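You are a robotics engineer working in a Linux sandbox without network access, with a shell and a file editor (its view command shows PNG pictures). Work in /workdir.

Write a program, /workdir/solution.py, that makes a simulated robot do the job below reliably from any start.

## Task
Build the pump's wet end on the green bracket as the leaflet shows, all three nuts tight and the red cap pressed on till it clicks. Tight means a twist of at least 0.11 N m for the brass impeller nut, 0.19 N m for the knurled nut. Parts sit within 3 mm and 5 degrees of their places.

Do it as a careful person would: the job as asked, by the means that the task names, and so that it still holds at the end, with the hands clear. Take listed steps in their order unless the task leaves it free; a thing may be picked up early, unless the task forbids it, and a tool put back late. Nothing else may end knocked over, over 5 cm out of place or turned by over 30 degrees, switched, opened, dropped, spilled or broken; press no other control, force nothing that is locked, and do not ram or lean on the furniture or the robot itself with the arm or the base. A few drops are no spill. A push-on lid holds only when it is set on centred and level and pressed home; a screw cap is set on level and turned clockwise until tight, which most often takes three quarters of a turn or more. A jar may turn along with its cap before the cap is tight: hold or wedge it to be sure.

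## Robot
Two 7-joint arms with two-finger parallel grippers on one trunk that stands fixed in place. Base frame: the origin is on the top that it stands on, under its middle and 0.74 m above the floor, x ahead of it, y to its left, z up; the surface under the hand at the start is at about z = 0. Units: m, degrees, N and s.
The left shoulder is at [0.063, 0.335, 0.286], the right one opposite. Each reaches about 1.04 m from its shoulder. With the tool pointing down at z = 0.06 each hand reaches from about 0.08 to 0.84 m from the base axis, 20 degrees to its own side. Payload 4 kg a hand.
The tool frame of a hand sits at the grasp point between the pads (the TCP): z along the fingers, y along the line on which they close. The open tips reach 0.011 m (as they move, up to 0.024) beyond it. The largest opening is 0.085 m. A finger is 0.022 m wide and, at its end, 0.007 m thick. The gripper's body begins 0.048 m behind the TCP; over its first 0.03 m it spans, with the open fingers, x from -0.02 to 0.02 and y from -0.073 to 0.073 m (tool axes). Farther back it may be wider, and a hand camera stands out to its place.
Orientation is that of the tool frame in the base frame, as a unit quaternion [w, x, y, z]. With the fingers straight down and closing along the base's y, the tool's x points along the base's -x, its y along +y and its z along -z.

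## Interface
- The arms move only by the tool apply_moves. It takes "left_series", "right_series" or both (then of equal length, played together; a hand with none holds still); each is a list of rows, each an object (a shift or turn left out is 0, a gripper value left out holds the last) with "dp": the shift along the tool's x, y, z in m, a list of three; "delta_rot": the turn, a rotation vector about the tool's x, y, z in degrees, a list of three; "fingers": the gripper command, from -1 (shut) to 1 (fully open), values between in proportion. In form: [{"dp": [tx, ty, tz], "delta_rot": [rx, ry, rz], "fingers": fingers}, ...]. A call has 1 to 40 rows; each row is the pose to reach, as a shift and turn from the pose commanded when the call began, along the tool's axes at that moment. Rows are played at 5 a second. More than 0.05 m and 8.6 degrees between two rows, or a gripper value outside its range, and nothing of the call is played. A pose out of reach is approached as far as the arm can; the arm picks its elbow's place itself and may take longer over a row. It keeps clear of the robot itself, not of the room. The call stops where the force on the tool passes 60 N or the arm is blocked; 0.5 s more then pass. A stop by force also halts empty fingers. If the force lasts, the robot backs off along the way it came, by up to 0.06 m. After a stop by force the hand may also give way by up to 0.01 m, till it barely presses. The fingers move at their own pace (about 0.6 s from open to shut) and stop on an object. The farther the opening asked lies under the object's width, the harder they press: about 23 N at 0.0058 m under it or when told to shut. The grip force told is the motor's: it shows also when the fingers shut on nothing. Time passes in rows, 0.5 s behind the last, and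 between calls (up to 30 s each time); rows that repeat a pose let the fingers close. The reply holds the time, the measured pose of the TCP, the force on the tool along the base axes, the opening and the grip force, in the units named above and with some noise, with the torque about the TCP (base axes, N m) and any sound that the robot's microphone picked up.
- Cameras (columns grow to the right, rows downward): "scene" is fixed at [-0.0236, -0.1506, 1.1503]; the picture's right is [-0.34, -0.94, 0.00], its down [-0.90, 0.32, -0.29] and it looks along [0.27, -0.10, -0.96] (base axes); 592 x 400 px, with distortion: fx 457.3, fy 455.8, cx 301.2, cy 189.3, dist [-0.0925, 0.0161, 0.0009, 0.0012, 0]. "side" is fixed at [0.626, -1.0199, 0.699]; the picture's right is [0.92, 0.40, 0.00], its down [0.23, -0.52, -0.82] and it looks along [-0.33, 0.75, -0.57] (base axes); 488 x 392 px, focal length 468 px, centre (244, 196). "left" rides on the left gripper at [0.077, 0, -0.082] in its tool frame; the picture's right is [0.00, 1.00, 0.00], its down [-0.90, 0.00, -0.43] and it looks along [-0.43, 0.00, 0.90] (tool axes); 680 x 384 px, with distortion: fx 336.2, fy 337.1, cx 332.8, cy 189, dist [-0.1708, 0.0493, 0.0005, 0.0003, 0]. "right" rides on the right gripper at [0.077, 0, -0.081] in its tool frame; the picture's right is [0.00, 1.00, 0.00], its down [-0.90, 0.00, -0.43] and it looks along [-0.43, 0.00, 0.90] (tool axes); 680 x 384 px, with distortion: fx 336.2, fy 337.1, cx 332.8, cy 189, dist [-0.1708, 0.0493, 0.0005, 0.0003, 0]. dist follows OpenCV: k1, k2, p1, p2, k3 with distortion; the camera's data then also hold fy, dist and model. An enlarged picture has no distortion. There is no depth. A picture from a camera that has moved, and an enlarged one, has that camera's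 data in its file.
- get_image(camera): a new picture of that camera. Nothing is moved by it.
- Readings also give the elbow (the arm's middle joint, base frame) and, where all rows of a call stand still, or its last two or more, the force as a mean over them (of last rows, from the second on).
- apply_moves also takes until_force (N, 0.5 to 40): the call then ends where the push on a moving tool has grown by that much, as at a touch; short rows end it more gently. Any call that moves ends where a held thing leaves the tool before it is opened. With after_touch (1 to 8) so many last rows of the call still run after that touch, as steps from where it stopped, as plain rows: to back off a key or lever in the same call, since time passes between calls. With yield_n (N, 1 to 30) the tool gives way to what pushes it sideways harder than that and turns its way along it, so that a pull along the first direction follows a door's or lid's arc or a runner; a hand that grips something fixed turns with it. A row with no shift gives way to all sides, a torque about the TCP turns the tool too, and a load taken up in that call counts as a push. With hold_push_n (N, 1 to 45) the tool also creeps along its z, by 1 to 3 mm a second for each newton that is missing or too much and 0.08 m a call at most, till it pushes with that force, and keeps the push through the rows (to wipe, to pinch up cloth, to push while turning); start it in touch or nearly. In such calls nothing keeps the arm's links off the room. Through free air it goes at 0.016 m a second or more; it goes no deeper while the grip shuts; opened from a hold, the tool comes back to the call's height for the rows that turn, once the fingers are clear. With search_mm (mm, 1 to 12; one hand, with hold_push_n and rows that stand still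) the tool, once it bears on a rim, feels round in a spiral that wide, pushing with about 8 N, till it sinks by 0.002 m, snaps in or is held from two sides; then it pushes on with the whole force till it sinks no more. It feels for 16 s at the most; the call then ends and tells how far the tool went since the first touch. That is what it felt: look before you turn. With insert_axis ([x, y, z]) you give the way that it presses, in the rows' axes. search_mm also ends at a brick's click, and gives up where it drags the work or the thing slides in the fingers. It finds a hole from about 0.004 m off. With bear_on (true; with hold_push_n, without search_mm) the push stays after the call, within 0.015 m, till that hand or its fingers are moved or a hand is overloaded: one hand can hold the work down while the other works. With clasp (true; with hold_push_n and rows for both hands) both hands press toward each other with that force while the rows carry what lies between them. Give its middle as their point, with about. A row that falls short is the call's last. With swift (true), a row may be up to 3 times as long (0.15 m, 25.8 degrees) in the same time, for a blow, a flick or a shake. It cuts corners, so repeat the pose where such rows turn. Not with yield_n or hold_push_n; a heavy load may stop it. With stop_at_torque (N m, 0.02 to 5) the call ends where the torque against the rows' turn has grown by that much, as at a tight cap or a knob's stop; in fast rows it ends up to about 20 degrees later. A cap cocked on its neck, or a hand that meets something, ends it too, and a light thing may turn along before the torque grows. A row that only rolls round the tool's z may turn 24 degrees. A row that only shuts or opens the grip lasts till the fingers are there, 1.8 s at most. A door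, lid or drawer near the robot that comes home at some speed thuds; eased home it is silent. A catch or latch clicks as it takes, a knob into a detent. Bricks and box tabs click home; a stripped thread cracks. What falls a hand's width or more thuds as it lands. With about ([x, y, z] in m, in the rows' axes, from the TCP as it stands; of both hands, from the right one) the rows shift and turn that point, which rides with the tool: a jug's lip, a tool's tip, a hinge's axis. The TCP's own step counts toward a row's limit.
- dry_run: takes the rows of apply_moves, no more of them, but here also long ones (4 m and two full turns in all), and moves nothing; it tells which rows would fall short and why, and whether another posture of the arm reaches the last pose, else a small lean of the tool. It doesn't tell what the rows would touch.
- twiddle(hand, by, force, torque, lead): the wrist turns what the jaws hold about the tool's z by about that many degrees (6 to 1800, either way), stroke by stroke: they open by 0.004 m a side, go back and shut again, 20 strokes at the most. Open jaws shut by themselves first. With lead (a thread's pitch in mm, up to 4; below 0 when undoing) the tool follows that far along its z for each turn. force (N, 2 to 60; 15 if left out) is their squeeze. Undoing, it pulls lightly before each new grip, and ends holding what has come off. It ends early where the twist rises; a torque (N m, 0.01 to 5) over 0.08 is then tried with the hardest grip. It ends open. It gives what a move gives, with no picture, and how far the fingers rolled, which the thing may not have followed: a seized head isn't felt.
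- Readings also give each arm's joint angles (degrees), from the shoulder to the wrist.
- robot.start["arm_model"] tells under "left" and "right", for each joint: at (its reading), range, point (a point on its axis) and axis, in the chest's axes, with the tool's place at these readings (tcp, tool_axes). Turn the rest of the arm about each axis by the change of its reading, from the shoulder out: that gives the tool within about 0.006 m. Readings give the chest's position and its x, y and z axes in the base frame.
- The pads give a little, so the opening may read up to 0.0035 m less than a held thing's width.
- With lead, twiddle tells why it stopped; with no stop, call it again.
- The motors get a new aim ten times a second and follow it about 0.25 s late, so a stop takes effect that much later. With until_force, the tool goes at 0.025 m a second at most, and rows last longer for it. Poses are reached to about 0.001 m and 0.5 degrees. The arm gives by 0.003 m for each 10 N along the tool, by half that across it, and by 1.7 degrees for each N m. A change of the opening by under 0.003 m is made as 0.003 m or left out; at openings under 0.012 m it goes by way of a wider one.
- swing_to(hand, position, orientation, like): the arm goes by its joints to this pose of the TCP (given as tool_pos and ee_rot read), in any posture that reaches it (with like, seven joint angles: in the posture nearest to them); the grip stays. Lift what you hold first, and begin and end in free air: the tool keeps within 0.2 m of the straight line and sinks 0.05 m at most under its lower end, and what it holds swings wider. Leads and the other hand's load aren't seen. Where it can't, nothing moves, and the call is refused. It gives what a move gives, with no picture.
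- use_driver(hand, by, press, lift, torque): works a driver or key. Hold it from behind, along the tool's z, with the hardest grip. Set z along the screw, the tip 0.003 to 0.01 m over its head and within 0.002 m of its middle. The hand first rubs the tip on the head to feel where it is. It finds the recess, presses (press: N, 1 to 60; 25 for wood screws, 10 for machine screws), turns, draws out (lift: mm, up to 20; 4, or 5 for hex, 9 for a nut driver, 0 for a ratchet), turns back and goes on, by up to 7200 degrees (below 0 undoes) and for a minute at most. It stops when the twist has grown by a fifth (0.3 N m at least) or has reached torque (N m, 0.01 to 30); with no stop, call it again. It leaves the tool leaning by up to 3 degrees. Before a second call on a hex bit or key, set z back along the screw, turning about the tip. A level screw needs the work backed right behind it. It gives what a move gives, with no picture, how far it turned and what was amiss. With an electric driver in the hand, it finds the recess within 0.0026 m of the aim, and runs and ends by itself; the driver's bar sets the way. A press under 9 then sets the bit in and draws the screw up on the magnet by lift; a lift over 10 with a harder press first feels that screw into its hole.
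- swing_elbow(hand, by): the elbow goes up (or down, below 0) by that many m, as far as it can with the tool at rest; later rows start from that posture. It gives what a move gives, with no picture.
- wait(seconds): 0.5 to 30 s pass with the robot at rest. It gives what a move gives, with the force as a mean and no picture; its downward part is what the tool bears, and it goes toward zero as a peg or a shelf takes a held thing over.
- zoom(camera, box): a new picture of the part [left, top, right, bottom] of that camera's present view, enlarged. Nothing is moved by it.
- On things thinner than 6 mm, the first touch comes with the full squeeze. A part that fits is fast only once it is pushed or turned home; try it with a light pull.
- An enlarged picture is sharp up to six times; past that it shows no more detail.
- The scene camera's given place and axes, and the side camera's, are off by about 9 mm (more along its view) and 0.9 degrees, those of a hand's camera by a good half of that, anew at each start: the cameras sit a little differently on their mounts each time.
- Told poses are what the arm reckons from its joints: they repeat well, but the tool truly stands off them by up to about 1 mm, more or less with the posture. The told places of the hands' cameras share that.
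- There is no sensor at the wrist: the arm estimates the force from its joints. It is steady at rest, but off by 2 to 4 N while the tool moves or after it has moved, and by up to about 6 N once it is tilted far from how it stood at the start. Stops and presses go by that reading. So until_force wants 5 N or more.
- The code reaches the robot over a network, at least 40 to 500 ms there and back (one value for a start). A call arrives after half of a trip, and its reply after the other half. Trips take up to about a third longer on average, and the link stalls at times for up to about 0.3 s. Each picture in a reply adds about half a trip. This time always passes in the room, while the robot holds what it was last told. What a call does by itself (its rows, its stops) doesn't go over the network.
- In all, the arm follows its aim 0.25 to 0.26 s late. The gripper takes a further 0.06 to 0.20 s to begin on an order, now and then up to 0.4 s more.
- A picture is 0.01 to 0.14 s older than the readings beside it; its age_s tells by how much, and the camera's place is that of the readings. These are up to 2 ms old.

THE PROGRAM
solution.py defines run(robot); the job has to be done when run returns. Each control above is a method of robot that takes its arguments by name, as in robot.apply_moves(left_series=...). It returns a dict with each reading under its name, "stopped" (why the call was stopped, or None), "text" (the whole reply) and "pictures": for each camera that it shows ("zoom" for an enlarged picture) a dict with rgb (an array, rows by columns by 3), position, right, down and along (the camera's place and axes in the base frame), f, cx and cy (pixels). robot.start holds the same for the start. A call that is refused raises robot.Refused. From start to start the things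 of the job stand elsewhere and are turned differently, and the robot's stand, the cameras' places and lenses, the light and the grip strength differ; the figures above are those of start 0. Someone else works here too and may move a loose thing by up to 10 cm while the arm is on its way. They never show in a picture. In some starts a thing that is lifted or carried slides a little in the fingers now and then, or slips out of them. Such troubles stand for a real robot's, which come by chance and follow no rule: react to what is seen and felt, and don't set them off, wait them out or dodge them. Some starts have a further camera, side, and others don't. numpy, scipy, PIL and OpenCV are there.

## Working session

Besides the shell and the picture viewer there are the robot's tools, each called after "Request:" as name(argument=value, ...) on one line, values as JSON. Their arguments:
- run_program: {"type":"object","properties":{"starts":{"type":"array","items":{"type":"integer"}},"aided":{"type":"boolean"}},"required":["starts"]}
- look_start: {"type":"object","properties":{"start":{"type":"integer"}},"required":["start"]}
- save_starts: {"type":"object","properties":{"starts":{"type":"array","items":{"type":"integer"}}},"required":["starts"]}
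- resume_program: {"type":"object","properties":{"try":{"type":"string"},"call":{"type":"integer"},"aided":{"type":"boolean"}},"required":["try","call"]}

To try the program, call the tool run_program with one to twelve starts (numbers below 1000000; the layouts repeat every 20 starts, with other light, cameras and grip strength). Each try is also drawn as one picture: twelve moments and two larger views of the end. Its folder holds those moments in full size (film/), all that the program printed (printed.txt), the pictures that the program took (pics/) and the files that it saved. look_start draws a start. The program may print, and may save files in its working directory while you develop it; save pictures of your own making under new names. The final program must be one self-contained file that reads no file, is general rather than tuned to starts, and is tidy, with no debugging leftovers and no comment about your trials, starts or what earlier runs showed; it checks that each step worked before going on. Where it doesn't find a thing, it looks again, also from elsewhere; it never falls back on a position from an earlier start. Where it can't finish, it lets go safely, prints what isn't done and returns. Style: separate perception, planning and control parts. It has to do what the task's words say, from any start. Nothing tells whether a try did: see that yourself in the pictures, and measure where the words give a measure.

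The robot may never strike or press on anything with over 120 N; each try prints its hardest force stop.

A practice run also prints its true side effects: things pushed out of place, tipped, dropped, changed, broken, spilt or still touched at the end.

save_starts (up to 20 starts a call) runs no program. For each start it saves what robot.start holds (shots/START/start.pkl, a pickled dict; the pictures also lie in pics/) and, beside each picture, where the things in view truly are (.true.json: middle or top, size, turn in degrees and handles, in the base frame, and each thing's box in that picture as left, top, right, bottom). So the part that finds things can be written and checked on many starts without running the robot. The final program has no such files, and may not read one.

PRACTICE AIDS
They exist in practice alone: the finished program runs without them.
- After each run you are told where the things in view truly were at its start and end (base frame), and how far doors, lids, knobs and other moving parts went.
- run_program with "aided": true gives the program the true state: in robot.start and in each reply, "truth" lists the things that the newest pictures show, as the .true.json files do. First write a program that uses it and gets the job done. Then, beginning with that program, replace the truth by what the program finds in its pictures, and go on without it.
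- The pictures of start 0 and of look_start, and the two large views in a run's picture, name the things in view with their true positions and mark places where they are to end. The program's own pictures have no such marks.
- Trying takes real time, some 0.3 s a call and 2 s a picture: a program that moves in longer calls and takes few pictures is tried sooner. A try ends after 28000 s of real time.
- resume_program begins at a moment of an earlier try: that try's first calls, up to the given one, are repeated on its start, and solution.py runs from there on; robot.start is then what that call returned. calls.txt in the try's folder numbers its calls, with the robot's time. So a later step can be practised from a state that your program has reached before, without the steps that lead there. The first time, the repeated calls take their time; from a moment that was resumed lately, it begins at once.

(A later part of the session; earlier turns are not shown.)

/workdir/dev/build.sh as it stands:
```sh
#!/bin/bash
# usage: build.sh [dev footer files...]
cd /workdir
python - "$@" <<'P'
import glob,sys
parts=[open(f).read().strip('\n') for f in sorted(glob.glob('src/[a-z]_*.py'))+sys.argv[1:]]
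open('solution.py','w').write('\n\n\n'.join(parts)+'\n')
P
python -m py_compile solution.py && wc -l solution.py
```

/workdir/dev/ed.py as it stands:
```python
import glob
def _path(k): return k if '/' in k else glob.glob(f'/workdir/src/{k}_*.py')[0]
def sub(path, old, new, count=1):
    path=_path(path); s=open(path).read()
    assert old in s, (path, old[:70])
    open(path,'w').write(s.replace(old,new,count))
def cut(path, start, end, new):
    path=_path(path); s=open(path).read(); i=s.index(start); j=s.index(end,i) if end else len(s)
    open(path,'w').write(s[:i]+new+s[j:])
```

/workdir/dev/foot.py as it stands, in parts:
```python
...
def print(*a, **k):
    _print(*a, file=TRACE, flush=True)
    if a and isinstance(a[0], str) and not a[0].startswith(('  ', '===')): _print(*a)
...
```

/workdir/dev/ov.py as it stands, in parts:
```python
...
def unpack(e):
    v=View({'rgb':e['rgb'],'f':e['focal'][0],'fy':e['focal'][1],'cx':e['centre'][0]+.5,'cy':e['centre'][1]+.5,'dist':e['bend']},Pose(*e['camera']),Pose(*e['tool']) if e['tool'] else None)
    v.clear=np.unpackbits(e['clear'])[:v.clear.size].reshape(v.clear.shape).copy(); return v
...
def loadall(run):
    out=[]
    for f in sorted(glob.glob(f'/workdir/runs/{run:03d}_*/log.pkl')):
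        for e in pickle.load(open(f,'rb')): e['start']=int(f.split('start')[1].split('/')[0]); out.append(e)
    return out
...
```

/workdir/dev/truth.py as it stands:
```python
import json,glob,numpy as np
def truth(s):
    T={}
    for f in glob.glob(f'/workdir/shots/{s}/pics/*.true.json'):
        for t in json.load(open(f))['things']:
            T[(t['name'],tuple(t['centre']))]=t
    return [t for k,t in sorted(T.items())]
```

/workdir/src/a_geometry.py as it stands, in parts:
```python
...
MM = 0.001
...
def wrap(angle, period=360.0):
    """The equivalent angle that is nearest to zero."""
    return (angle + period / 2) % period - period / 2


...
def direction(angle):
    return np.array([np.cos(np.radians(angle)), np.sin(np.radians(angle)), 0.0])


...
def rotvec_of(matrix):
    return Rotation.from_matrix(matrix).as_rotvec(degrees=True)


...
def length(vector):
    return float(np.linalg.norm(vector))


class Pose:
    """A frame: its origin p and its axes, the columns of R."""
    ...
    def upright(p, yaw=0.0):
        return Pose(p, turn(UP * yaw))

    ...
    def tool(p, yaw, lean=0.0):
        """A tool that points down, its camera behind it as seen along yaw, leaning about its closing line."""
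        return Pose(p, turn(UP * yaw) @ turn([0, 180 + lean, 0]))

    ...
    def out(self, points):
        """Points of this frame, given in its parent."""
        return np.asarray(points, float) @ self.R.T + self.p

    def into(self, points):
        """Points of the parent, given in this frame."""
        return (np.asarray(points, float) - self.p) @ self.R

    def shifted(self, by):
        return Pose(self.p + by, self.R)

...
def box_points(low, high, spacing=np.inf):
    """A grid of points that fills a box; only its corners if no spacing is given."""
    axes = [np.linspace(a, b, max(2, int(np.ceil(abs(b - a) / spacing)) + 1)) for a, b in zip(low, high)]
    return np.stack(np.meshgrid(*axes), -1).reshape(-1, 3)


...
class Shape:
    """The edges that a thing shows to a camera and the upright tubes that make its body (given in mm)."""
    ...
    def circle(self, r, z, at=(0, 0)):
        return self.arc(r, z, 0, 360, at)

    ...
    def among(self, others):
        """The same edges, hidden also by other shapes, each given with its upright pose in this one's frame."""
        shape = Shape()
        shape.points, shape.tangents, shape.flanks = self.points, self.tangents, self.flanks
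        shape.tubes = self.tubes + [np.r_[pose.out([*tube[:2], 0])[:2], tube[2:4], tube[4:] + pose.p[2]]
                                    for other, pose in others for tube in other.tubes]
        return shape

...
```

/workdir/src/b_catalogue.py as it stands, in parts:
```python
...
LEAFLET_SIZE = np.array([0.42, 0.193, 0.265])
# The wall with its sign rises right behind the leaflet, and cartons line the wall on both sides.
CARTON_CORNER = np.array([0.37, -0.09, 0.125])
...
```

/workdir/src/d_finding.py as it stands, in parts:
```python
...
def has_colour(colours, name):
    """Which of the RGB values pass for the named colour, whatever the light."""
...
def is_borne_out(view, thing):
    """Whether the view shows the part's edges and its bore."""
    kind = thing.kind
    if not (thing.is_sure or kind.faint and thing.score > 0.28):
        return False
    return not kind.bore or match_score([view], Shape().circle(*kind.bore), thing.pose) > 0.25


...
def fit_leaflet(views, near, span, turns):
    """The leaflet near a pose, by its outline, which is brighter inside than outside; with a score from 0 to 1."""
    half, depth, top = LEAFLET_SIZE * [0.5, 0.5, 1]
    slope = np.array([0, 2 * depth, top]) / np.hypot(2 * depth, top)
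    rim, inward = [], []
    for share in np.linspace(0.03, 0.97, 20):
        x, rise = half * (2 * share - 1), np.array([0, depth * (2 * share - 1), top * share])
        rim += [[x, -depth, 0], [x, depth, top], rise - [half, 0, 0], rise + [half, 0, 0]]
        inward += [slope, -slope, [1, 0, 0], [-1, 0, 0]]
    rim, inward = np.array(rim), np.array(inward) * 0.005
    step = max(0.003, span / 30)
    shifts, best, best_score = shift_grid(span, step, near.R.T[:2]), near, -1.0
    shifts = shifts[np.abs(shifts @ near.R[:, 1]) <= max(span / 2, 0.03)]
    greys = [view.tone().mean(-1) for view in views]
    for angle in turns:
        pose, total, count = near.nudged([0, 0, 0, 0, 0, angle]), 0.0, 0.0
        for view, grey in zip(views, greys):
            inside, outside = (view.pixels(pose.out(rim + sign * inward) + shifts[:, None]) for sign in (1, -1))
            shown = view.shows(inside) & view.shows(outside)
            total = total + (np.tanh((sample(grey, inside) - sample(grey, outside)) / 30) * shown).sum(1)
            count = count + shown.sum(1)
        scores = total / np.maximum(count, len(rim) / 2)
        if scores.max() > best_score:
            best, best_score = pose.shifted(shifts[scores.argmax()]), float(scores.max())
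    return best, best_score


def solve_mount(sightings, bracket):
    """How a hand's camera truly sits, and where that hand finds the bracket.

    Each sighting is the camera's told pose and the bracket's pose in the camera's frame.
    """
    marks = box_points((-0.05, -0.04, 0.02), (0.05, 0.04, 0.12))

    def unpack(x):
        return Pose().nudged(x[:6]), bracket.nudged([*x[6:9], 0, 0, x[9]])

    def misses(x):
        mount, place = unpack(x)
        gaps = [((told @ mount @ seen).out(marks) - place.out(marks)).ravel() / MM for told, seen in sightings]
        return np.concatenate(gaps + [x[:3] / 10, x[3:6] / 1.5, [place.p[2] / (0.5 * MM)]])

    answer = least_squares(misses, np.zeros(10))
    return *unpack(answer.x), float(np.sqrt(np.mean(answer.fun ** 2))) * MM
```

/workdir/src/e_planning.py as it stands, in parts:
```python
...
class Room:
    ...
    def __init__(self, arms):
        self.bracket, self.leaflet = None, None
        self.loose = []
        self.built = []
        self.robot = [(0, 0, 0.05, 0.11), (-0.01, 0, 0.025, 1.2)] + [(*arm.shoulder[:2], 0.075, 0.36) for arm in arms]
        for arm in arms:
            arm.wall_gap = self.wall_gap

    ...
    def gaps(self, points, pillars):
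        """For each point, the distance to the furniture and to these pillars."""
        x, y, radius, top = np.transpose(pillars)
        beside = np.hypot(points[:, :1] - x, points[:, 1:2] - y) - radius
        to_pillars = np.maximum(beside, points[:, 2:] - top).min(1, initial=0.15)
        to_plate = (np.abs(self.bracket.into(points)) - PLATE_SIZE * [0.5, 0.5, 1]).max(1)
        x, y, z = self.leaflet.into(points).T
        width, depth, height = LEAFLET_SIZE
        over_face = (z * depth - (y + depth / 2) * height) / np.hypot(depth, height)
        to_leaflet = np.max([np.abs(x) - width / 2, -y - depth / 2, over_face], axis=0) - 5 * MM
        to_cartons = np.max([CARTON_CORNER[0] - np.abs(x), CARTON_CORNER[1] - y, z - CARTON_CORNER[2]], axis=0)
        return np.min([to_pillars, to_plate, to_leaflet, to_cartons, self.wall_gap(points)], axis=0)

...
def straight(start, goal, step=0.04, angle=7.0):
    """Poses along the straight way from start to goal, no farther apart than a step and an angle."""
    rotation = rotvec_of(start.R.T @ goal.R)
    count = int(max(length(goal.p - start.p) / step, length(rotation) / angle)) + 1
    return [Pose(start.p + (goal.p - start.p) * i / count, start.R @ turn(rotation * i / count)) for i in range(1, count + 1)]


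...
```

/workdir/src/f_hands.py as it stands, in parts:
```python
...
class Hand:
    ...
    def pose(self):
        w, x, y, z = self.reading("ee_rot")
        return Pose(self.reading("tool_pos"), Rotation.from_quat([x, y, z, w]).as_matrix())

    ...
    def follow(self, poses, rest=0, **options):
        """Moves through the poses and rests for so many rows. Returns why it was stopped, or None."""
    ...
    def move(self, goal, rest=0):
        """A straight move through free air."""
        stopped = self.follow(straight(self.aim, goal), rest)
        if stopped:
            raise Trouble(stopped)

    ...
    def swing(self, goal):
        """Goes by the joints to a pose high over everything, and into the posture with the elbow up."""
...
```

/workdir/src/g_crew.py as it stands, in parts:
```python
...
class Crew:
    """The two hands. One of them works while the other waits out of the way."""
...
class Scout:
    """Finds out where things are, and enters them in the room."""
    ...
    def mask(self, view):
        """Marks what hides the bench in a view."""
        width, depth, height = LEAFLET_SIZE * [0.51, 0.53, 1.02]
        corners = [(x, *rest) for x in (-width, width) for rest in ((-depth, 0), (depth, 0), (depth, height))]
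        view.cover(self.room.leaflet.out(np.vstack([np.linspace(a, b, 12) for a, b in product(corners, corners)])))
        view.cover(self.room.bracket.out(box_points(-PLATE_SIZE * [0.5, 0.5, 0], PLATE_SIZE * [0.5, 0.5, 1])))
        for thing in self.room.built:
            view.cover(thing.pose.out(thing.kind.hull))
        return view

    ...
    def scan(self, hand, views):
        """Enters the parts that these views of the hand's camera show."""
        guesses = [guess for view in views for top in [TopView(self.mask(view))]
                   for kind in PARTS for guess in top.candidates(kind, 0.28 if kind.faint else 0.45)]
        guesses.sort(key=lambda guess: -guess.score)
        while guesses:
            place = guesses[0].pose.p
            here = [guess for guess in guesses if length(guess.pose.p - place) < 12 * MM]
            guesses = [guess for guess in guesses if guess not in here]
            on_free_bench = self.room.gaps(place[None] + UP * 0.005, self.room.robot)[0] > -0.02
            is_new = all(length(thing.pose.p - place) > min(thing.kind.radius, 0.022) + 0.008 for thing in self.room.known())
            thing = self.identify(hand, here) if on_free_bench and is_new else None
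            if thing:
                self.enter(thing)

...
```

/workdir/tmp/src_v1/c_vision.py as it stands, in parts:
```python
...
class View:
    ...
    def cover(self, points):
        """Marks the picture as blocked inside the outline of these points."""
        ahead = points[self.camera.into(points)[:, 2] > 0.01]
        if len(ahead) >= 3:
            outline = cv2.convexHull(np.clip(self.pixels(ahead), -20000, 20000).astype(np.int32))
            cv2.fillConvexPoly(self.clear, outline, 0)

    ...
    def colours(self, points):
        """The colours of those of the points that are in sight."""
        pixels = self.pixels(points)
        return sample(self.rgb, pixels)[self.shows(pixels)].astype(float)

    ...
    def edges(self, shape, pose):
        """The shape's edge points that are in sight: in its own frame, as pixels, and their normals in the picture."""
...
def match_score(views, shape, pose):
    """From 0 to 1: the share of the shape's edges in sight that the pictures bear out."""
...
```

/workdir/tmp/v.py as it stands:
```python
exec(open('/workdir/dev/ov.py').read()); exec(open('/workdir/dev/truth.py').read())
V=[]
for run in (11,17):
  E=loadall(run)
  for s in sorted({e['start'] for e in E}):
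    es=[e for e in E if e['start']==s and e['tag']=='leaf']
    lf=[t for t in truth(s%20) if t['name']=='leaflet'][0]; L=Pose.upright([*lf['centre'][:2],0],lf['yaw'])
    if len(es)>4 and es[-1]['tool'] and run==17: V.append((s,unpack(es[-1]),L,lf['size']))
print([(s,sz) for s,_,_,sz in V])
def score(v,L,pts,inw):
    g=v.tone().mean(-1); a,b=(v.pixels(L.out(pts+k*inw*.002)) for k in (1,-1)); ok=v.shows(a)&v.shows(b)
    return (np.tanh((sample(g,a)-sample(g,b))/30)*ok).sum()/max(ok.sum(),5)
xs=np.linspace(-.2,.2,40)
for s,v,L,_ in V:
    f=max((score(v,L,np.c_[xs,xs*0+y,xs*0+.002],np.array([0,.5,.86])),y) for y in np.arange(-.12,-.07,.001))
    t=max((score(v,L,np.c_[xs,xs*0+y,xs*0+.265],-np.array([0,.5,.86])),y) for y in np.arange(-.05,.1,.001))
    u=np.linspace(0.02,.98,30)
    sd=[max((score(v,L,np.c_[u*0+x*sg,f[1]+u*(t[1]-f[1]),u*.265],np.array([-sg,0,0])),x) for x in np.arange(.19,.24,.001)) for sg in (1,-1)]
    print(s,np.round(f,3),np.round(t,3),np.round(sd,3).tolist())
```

```bash
cd /workdir; sed -i 's/np.round(f,3),np.round(t,3)/np.round(f,4).tolist(),np.round(t,4).tolist()/' tmp/v.py; python tmp/v.py; grep -n "LEAFLET_SIZE\|CARTON" src/*.py
```

```text
[(40, [0.42, 0.193, 0.265]), (41, [0.42, 0.193, 0.265]), (45, [0.42, 0.193, 0.265]), (49, [0.42, 0.193, 0.265])]
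40 [0.5665, -0.095] [0.9569, 0.057] [[0.863, 0.21], [0.845, 0.215]]
41 [0.4566, -0.096] [0.9675, 0.057] [[0.0, 0.239], [0.665, 0.215]]
45 [0.5451, -0.097] [0.9529, 0.053] [[0.908, 0.212], [0.675, 0.208]]
49 [0.449, -0.098] [0.9714, 0.054] [[0.661, 0.213], [0.0, 0.239]]
src/b_catalogue.py:150:LEAFLET_SIZE = np.array([0.42, 0.193, 0.265])
src/b_catalogue.py:152:CARTON_CORNER = np.array([0.37, -0.09, 0.125])
src/d_finding.py:174:    half, depth, top = LEAFLET_SIZE * [0.5, 0.5, 1]
src/e_planning.py:93:        return LEAFLET_SIZE[1] / 2 - self.leaflet.into(points)[..., 1] if self.leaflet else np.inf
src/e_planning.py:114:        width, depth, height = LEAFLET_SIZE
src/e_planning.py:117:        to_cartons = np.max([CARTON_CORNER[0] - np.abs(x), CARTON_CORNER[1] - y, z - CARTON_CORNER[2]], axis=0)
src/g_crew.py:166:        width, depth, height = LEAFLET_SIZE * [0.51, 0.53, 1.02]
```

```bash
cd /workdir; cat > tmp/e.py <<'P'
exec(open('/workdir/dev/ed.py').read())
sub('b','''LEAFLET_SIZE = np.array([0.42, 0.193, 0.265])
''','''LEAFLET_SIZE = np.array([0.42, 0.193, 0.265])
LEAFLET_FOOT = np.array([0, -LEAFLET_SIZE[1] / 2, 0])
LEAFLET_RISE = np.array([0, 0.153, LEAFLET_SIZE[2]])  # from its foot to its top edge
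''')
sub('b','and cartons line the wall on both sides.','and cartons may line the wall on both sides, from this corner on.')
cut('d','    half, depth, top = LEAFLET','    rim, inward = np.array(rim)','''    half, slope = np.array([LEAFLET_SIZE[0] / 2, 0, 0]), LEAFLET_RISE / length(LEAFLET_RISE)
    rim, inward = [], []
    for share in np.linspace(0.03, 0.97, 20):
        foot, middle = LEAFLET_FOOT + half * (2 * share - 1), LEAFLET_FOOT + LEAFLET_RISE * share
        rim += [foot, foot + LEAFLET_RISE, middle - half, middle + half]
        inward += [slope, -slope, [1, 0, 0], [-1, 0, 0]]
''')
sub('d','''def solve_mount''','''def free_of_cartons(views, leaflet, sign, known):
    """How far along the wall, to one side of the leaflet, the views show no carton, going on from where that is known."""
    while known < 0.7:
        patch = leaflet.out(box_points((sign * known, -0.03, 0.01), (sign * (known + 0.04), 0.05, 0.02), 0.008))
        sights = [colours for view in views for colours in [view.colours(patch)] if len(colours) == len(patch)]
        if not sights or any(has_colour(colours, "brass").mean() > 0.08 for colours in sights):
            break
        known += 0.01
    return known


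def solve_mount''')
cut('e','        width, depth, height = LEAFLET_SIZE','        return np.min([to_pillars','''        _, back, height = LEAFLET_RISE
        over_face = (z * back - (y - LEAFLET_FOOT[1]) * height) / length(LEAFLET_RISE)
        to_leaflet = np.max([np.abs(x) - LEAFLET_SIZE[0] / 2, LEAFLET_FOOT[1] - y, over_face, z - height], axis=0) - 5 * MM
        along_wall = np.minimum(self.cartons[1] - x, self.cartons[-1] + x)
        to_cartons = np.max([along_wall, CARTON_CORNER[1] - y, z - CARTON_CORNER[2]], axis=0)
''')
sub('e','''        self.loose = []
''','''        self.cartons = {sign: CARTON_CORNER[0] for sign in (1, -1)}  # how far to each side of the leaflet there are none
        self.loose = []
''')
cut('g','        width, depth, height = LEAFLET_SIZE *','        view.cover(self.room.leaflet.out(np.vs','''        profile = (LEAFLET_FOOT * 1.06, -LEAFLET_FOOT, LEAFLET_FOOT + LEAFLET_RISE * [1, 1, 1.03])
        corners = [point + [sign * 0.51 * LEAFLET_SIZE[0], 0, 0] for sign in (1, -1) for point in profile]
''')
sub('g','''        guesses.sort(key=lambda guess: -guess.score)
''','''        guesses.sort(key=lambda guess: -guess.score)
        for sign, known in self.room.cartons.items():
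            self.room.cartons[sign] = free_of_cartons(views, self.room.leaflet, sign, known)
''')
sub('d','''    return not kind.bore or match_score([view], Shape().circle(*kind.bore), thing.pose) > 0.25
''','''    if not kind.bore:
        return True
    bore = Shape().circle(*kind.bore).among([(kind.shape, Pose())])
    in_sight = len(view.edges(bore, thing.pose)[0]) > 0.6 * len(bore.points)
    return not in_sight or match_score([view], bore, thing.pose) > 0.25
''')
sub('d','shows the part\'s edges and its bore."""','shows the part\'s edges, and its bore if that is in sight."""')
P
python tmp/e.py; cat > tmp/v.py <<'P'
exec(open('/workdir/dev/ov.py').read()); exec(open('/workdir/dev/truth.py').read())
def place(views,near):
    l,_=fit_leaflet(views,near,0.15,np.arange(-9,10,3)); return fit_leaflet(views,l,0.02,np.arange(-3,4))
for run in (11,17):
  E=loadall(run)
  for s in sorted({e['start'] for e in E}):
    es=[e for e in E if e['start']==s and e['tag']=='leaf']
    if not es: continue
    lf=[t for t in truth(s%20) if t['name']=='leaflet'][0]; L=Pose.upright([*lf['centre'][:2],0],lf['yaw'])
    first=[e for e in es if np.allclose(e['near'][0],es[0]['near'][0])]
    l,sc=place([unpack(e) for e in first],Pose(*es[0]['near'])); out=[s,(L.into(l.p)[:2]*1e3).round().tolist(),round(wrap(l.yaw-L.yaw)),round(sc,2)]
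    if len(first)<len(es):
        l,sc=place([unpack(es[-1])],l); out+=[(L.into(l.p)[:2]*1e3).round().tolist(),round(wrap(l.yaw-L.yaw)),round(sc,2)]
    c={1:.37,-1:.37}
    class R: pass
    for e in E:
        if e['start']==s and e['tag']=='scan':
            v=unpack(e); sc_=Scout.__new__(Scout); sc_.room=R(); sc_.room.leaflet=l; sc_.room.bracket=Pose(*e['bracket']); sc_.room.built=[]; sc_.mask(v)
            for k in c: c[k]=free_of_cartons([v],l,k,c[k])
    print(out,{k:round(x,2) for k,x in c.items()})
P
python tmp/v.py
```

```text
[21, [3.0, 5.0], 0, 0.37] {1: 0.37, -1: 0.44}
[22, [-4.0, 2.0], 0, 0.49] {1: 0.37, -1: 0.37}
[24, [10.0, -1.0], -1, 0.48] {1: 0.47, -1: 0.37}
[25, [6.0, -1.0], 0, 0.43] {1: 0.37, -1: 0.42}
[27, [4.0, 7.0], 0, 0.49] {1: 0.37, -1: 0.37}
[28, [3.0, 12.0], -2, 0.64] {1: 0.37, -1: 0.37}
[40, [1.0, 0.0], 1, 0.42, [-2.0, 0.0], 1, 0.9] {1: 0.37, -1: 0.4}
[41, [4.0, 3.0], 2, 0.33, [-5.0, -1.0], 0, 0.82] {1: 0.37, -1: 0.43}
[45, [1.0, -6.0], 0, 0.6, [2.0, -1.0], 0, 0.89] {1: 0.37, -1: 0.37}
[49, [1.0, 0.0], 1, 0.45, [2.0, -3.0], 0, 0.79] {1: 0.37, -1: 0.37}
```

```bash
cd /workdir; cat > tmp/probe.py <<'P'
def run(robot):
    crew = Crew(robot); h = crew.hands['left']; rng = np.random.default_rng(0)
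    h.follow(straight(h.aim, Pose.tool([0.33, 0.2, 0.3], h.aim.yaw)))
    h.swing(Pose.tool([0.33, 0.2, 0.3], 150)); h.aim = Pose.tool([0.33, 0.2, 0.3], 150)
    def err(g): return (h.pose.p - g.p) * 1e3
    def test(name, way, n=8):
        E = []
        for i in range(n):
            g = Pose.tool(np.array([0.33, 0.2, 0.2]) + rng.uniform(-.03, .03, 3), 150 + rng.uniform(-20, 20))
            way(g); E.append(np.r_[err(g), rotvec_of(h.pose.R @ g.R.T)])
        E = np.array(E); print(name, 'mean', E.mean(0).round(2), 'sd', E.std(0).round(2), 'xy', np.hypot(*E[:, :2].T).round(1))
    test('plain', lambda g: h.move(g, rest=3))
    def back(g, d):
        h.move(g, rest=1); h.follow([g.shifted(np.array(d) * MM)] * 2 + [g], rest=3)
    test('back3', lambda g: back(g, [3, 3, 0]))
    test('back6', lambda g: back(g, [5, -5, 3]))
    def dither(g, amps):
        h.move(g, rest=1); h.follow([g.shifted(direction(i * 100) * a * MM) for i, a in enumerate(amps)] + [g], rest=3)
    test('dither', lambda g: dither(g, [2.5, 2.2, 2, 1.7, 1.4, 1.1, .8, .5]))
    def slow(g):
        h.move(g.shifted([.004, .004, 0]), rest=1); h.follow(straight(h.aim, g, .0007), rest=3)
    test('slow', slow)
    for gain in (1, .5):
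      for i in range(4):
        g = Pose.tool(np.array([0.33, 0.2, 0.2]) + rng.uniform(-.03, .03, 3), 150); h.move(g, rest=3); out = []
        for k in range(6):
            e = err(g); out.append(((h.aim.p - g.p)[:2] * 1e3).round(1).tolist() + ['>'] + e[:2].round(1).tolist())
            if length(e[:2]) < .3: break
            h.follow([h.aim.shifted(-e * MM * gain)], rest=2)
        print(gain, out)
P
dev/build.sh dev/dbg.py tmp/probe.py
```

```text
1919 solution.py
```

Request:
run_program(starts=[12], aided=true)

```text
start 12: the program ran to its end; ended at 197 s after 123 calls; force stops 0; side effects: none; picture: runs/018_start12/film.png
truly, at the start (base frame, m): ceramic seal ring middle [0.274, 0.298, 0.005], turned 20.0 degrees; spring seal middle [0.27, -0.077, 0.008], turned -90.0 degrees; steel seal chamber middle [0.427, 0.197, 0.014], turned 118.0 degrees; impeller middle [0.19, 0.36, 0.011], turned 104.0 degrees; impeller middle [0.202, 0.223, 0.011], turned 12.0 degrees; impeller middle [0.101, 0.151, 0.011], turned 59.0 degrees; diffuser ring middle [0.202, -0.26, 0.013], turned -174.0 degrees; diffuser ring middle [0.141, -0.136, 0.013], turned -90.0 degrees; inlet cover middle [0.393, -0.189, 0.027], turned -87.0 degrees; brass impeller nut middle [0.319, -0.154, 0.008], turned 7.0 degrees; knurled nut middle [0.297, -0.306, 0.009], turned 18.0 degrees; knurled nut middle [0.229, -0.184, 0.009], turned 93.0 degrees; red dust cap middle [0.122, 0.059, 0.008], turned -152.0 degrees; leaflet middle [0.588, 0.031, 0.133], turned -90.0 degrees
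truly, at the end (base frame, m): ceramic seal ring middle [0.274, 0.298, 0.005], turned 20.0 degrees; spring seal middle [0.27, -0.077, 0.008], turned -90.0 degrees; steel seal chamber middle [0.427, 0.197, 0.014], turned 118.0 degrees; impeller middle [0.19, 0.36, 0.011], turned 104.0 degrees; impeller middle [0.202, 0.223, 0.011], turned 12.0 degrees; impeller middle [0.101, 0.151, 0.011], turned 59.0 degrees; diffuser ring middle [0.202, -0.26, 0.013], turned -174.0 degrees; diffuser ring middle [0.141, -0.136, 0.013], turned -90.0 degrees; inlet cover middle [0.393, -0.189, 0.027], turned -87.0 degrees; brass impeller nut middle [0.319, -0.154, 0.008], turned 7.0 degrees; knurled nut middle [0.297, -0.306, 0.009], turned 18.0 degrees; knurled nut middle [0.229, -0.184, 0.009], turned 93.0 degrees; red dust cap middle [0.122, 0.059, 0.008], turned -152.0 degrees; leaflet middle [0.588, 0.031, 0.133], turned -90.0 degrees
plain mean [-0.25  0.2   0.06 -0.08 -0.1  -0.02] sd [0.11 0.19 0.18 0.09 0.1  0.11] xy [0.6 0.2 0.3 0.4 0.4 0.5 0.4 0.2]
back3 mean [-0.15  0.06 -0.02 -0.02  0.01  0.02] sd [0.25 0.21 0.21 0.09 0.13 0.12] xy [0.3 0.1 0.4 0.5 0.3 0.5 0.1 0.4]
back6 mean [-0.26 -0.18  0.14  0.06 -0.06 -0.11] sd [0.25 0.17 0.19 0.09 0.1  0.11] xy [0.4 0.4 0.7 0.5 0.5 0.1 0.2 0.4]
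dither mean [-0.25 -0.49 -0.22  0.03 -0.07 -0.02] sd [0.23 0.27 0.1  0.09 0.12 0.14] xy [0.6 0.7 0.8 0.9 0.3 0.1 0.5 0.9]
slow mean [-0.37 -0.18 -0.14 -0.    0.01 -0.  ] sd [0.35 0.21 0.16 0.13 0.13 0.11] xy [0.2 0.7 0.6 0.7 0.6 0.1 0.8 0.5]
1 [[0.0, 0.0, '>', -0.7, -0.4], [0.7, 0.4, '>', 0.4, -0.1], [0.4, 0.5, '>', 0.4, -0.1], [0.0, 0.6, '>', 0.4, -0.1], [-0.3, 0.6, '>', 0.4, -0.1], [-0.7, 0.7, '>', -1.2, 0.4]]
1 [[0.0, 0.0, '>', 0.1, -0.1]]
1 [[0.0, 0.0, '>', -0.5, -0.2], [0.5, 0.2, '>', -0.4, -0.3], [0.9, 0.5, '>', 0.8, 0.2], [0.1, 0.3, '>', -0.3, -0.4], [0.4, 0.6, '>', 0.6, 0.0], [-0.2, 0.6, '>', -0.1, -0.2]]
1 [[0.0, 0.0, '>', -0.7, -0.3], [0.7, 0.3, '>', 0.8, -0.8], [-0.0, 1.0, '>', 0.2, 0.3], [-0.2, 0.7, '>', 0.2, 0.3], [-0.3, 0.3, '>', -0.4, -0.4], [0.1, 0.7, '>', 0.4, 0.2]]
0.5 [[0.0, 0.0, '>', -0.7, -0.4], [0.3, 0.2, '>', -0.6, -0.3], [0.6, 0.3, '>', 0.5, -0.1], [0.3, 0.3, '>', 0.4, -0.1], [0.1, 0.4, '>', 0.3, 0.0], [-0.1, 0.4, '>', -0.5, -0.5]]
0.5 [[0.0, 0.0, '>', 0.1, -0.4], [-0.0, 0.2, '>', 0.1, -0.4], [-0.1, 0.4, '>', 0.1, -0.4], [-0.1, 0.6, '>', -0.1, -0.3], [-0.0, 0.7, '>', 0.1, -0.4], [-0.0, 0.9, '>', 0.1, -0.4]]
0.5 [[0.0, 0.0, '>', -0.2, -0.6], [0.1, 0.3, '>', -0.2, -0.7], [0.2, 0.6, '>', 0.2, -0.5], [0.2, 0.9, '>', 0.3, -0.4], [0.0, 1.1, '>', -0.2, 0.3], [0.2, 0.9, '>', -0.2, 0.2]]
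0.5 [[0.0, 0.0, '>', -0.1, -0.7], [0.1, 0.3, '>', -0.1, -0.7], [0.1, 0.7, '>', -0.1, -0.7], [0.2, 1.0, '>', -0.1, -0.7], [0.3, 1.3, '>', 0.5, 0.6], [0.0, 1.0, '>', 0.5, 0.6]]
```

```bash
cd /workdir; grep -rhoa "the commanded pose[^\"\\]\{0,170\}" runs/00[7-9]*/printed.txt runs/01[0-3]*/printed.txt runs/*/calls.txt 2>/dev/null | sort | uniq -c | sort -rn | awk '{ if (length($0)>100) print }' | head -8 | cut -c1-260; sed -n 170,176p runs/017_start41/calls.txt | cut -c1-300
```

```text
      3 the commanded pose is now the measured o', 'stops so far': 1, 'stopped (left hand)': 'the arm was blocked (hand on something outside); the commanded pose is now the measured one'}
      1 the commanded pose now lies on the row's line, as far along as the tool got t=182.1 p=[144.4 235.4  38.8] yaw=-225.0 F=[0.5, 3.5, 0.3] Tz=0.02 w=0.0724 gf=0.1 q=[91, 52, 18, 78, -18, 53, -
      1 the commanded pose now lies on the row's line, as far along as the tool got foot 132.75593711885685 t=305.8 p=[320.1 101.4 158.3] yaw=-269.8 F=[-1.0, 0.0, 1.2] Tz=0.23 w=0.0158 gf=28.9 q=[
      1 the commanded pose now lies on the row's line, as far along as the tool got foot 124.50600662294961 [ 0.19 -0.4  67.78] t=167.7 p=[316.6  96.8 159.9] yaw=-110.4 F=[-1.0, 2.3, 2.1] Tz=-0.11
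      1 the commanded pose now lies on the row's line, as far along as the tool got foot 124.03279890725682 [-0.15 -1.01 23.47] t=283.9 p=[320.3 100.3 159.4] yaw=71.9 F=[-0.6, -0.6, 0.9] Tz=0.06 w
      1 the commanded pose now lies on the row's line, as far along as the tool got foot 121.73459316779237 [ 0.54  0.1  43.01] t=233.2 p=[320.2  99.5 156.9] yaw=62.5 F=[-0.3, 1.5, 0.8] Tz=0.01 w=
      1 the commanded pose now lies on the row's line, as far along as the tool got foot 120.34033628148991 [-1.46 -0.59 64.73] t=196.8 p=[318.4 101.2 159.9] yaw=-90.0 F=[-0.4, 1.7, 2.4] Tz=-0.1 w
170 256.8 s zoom
171 258.3 s apply_moves
172 259.4 s apply_moves
173 265.2 s apply_moves
174 268.8 s apply_moves
175 269.0 s zoom
176 269.3 s zoom
```

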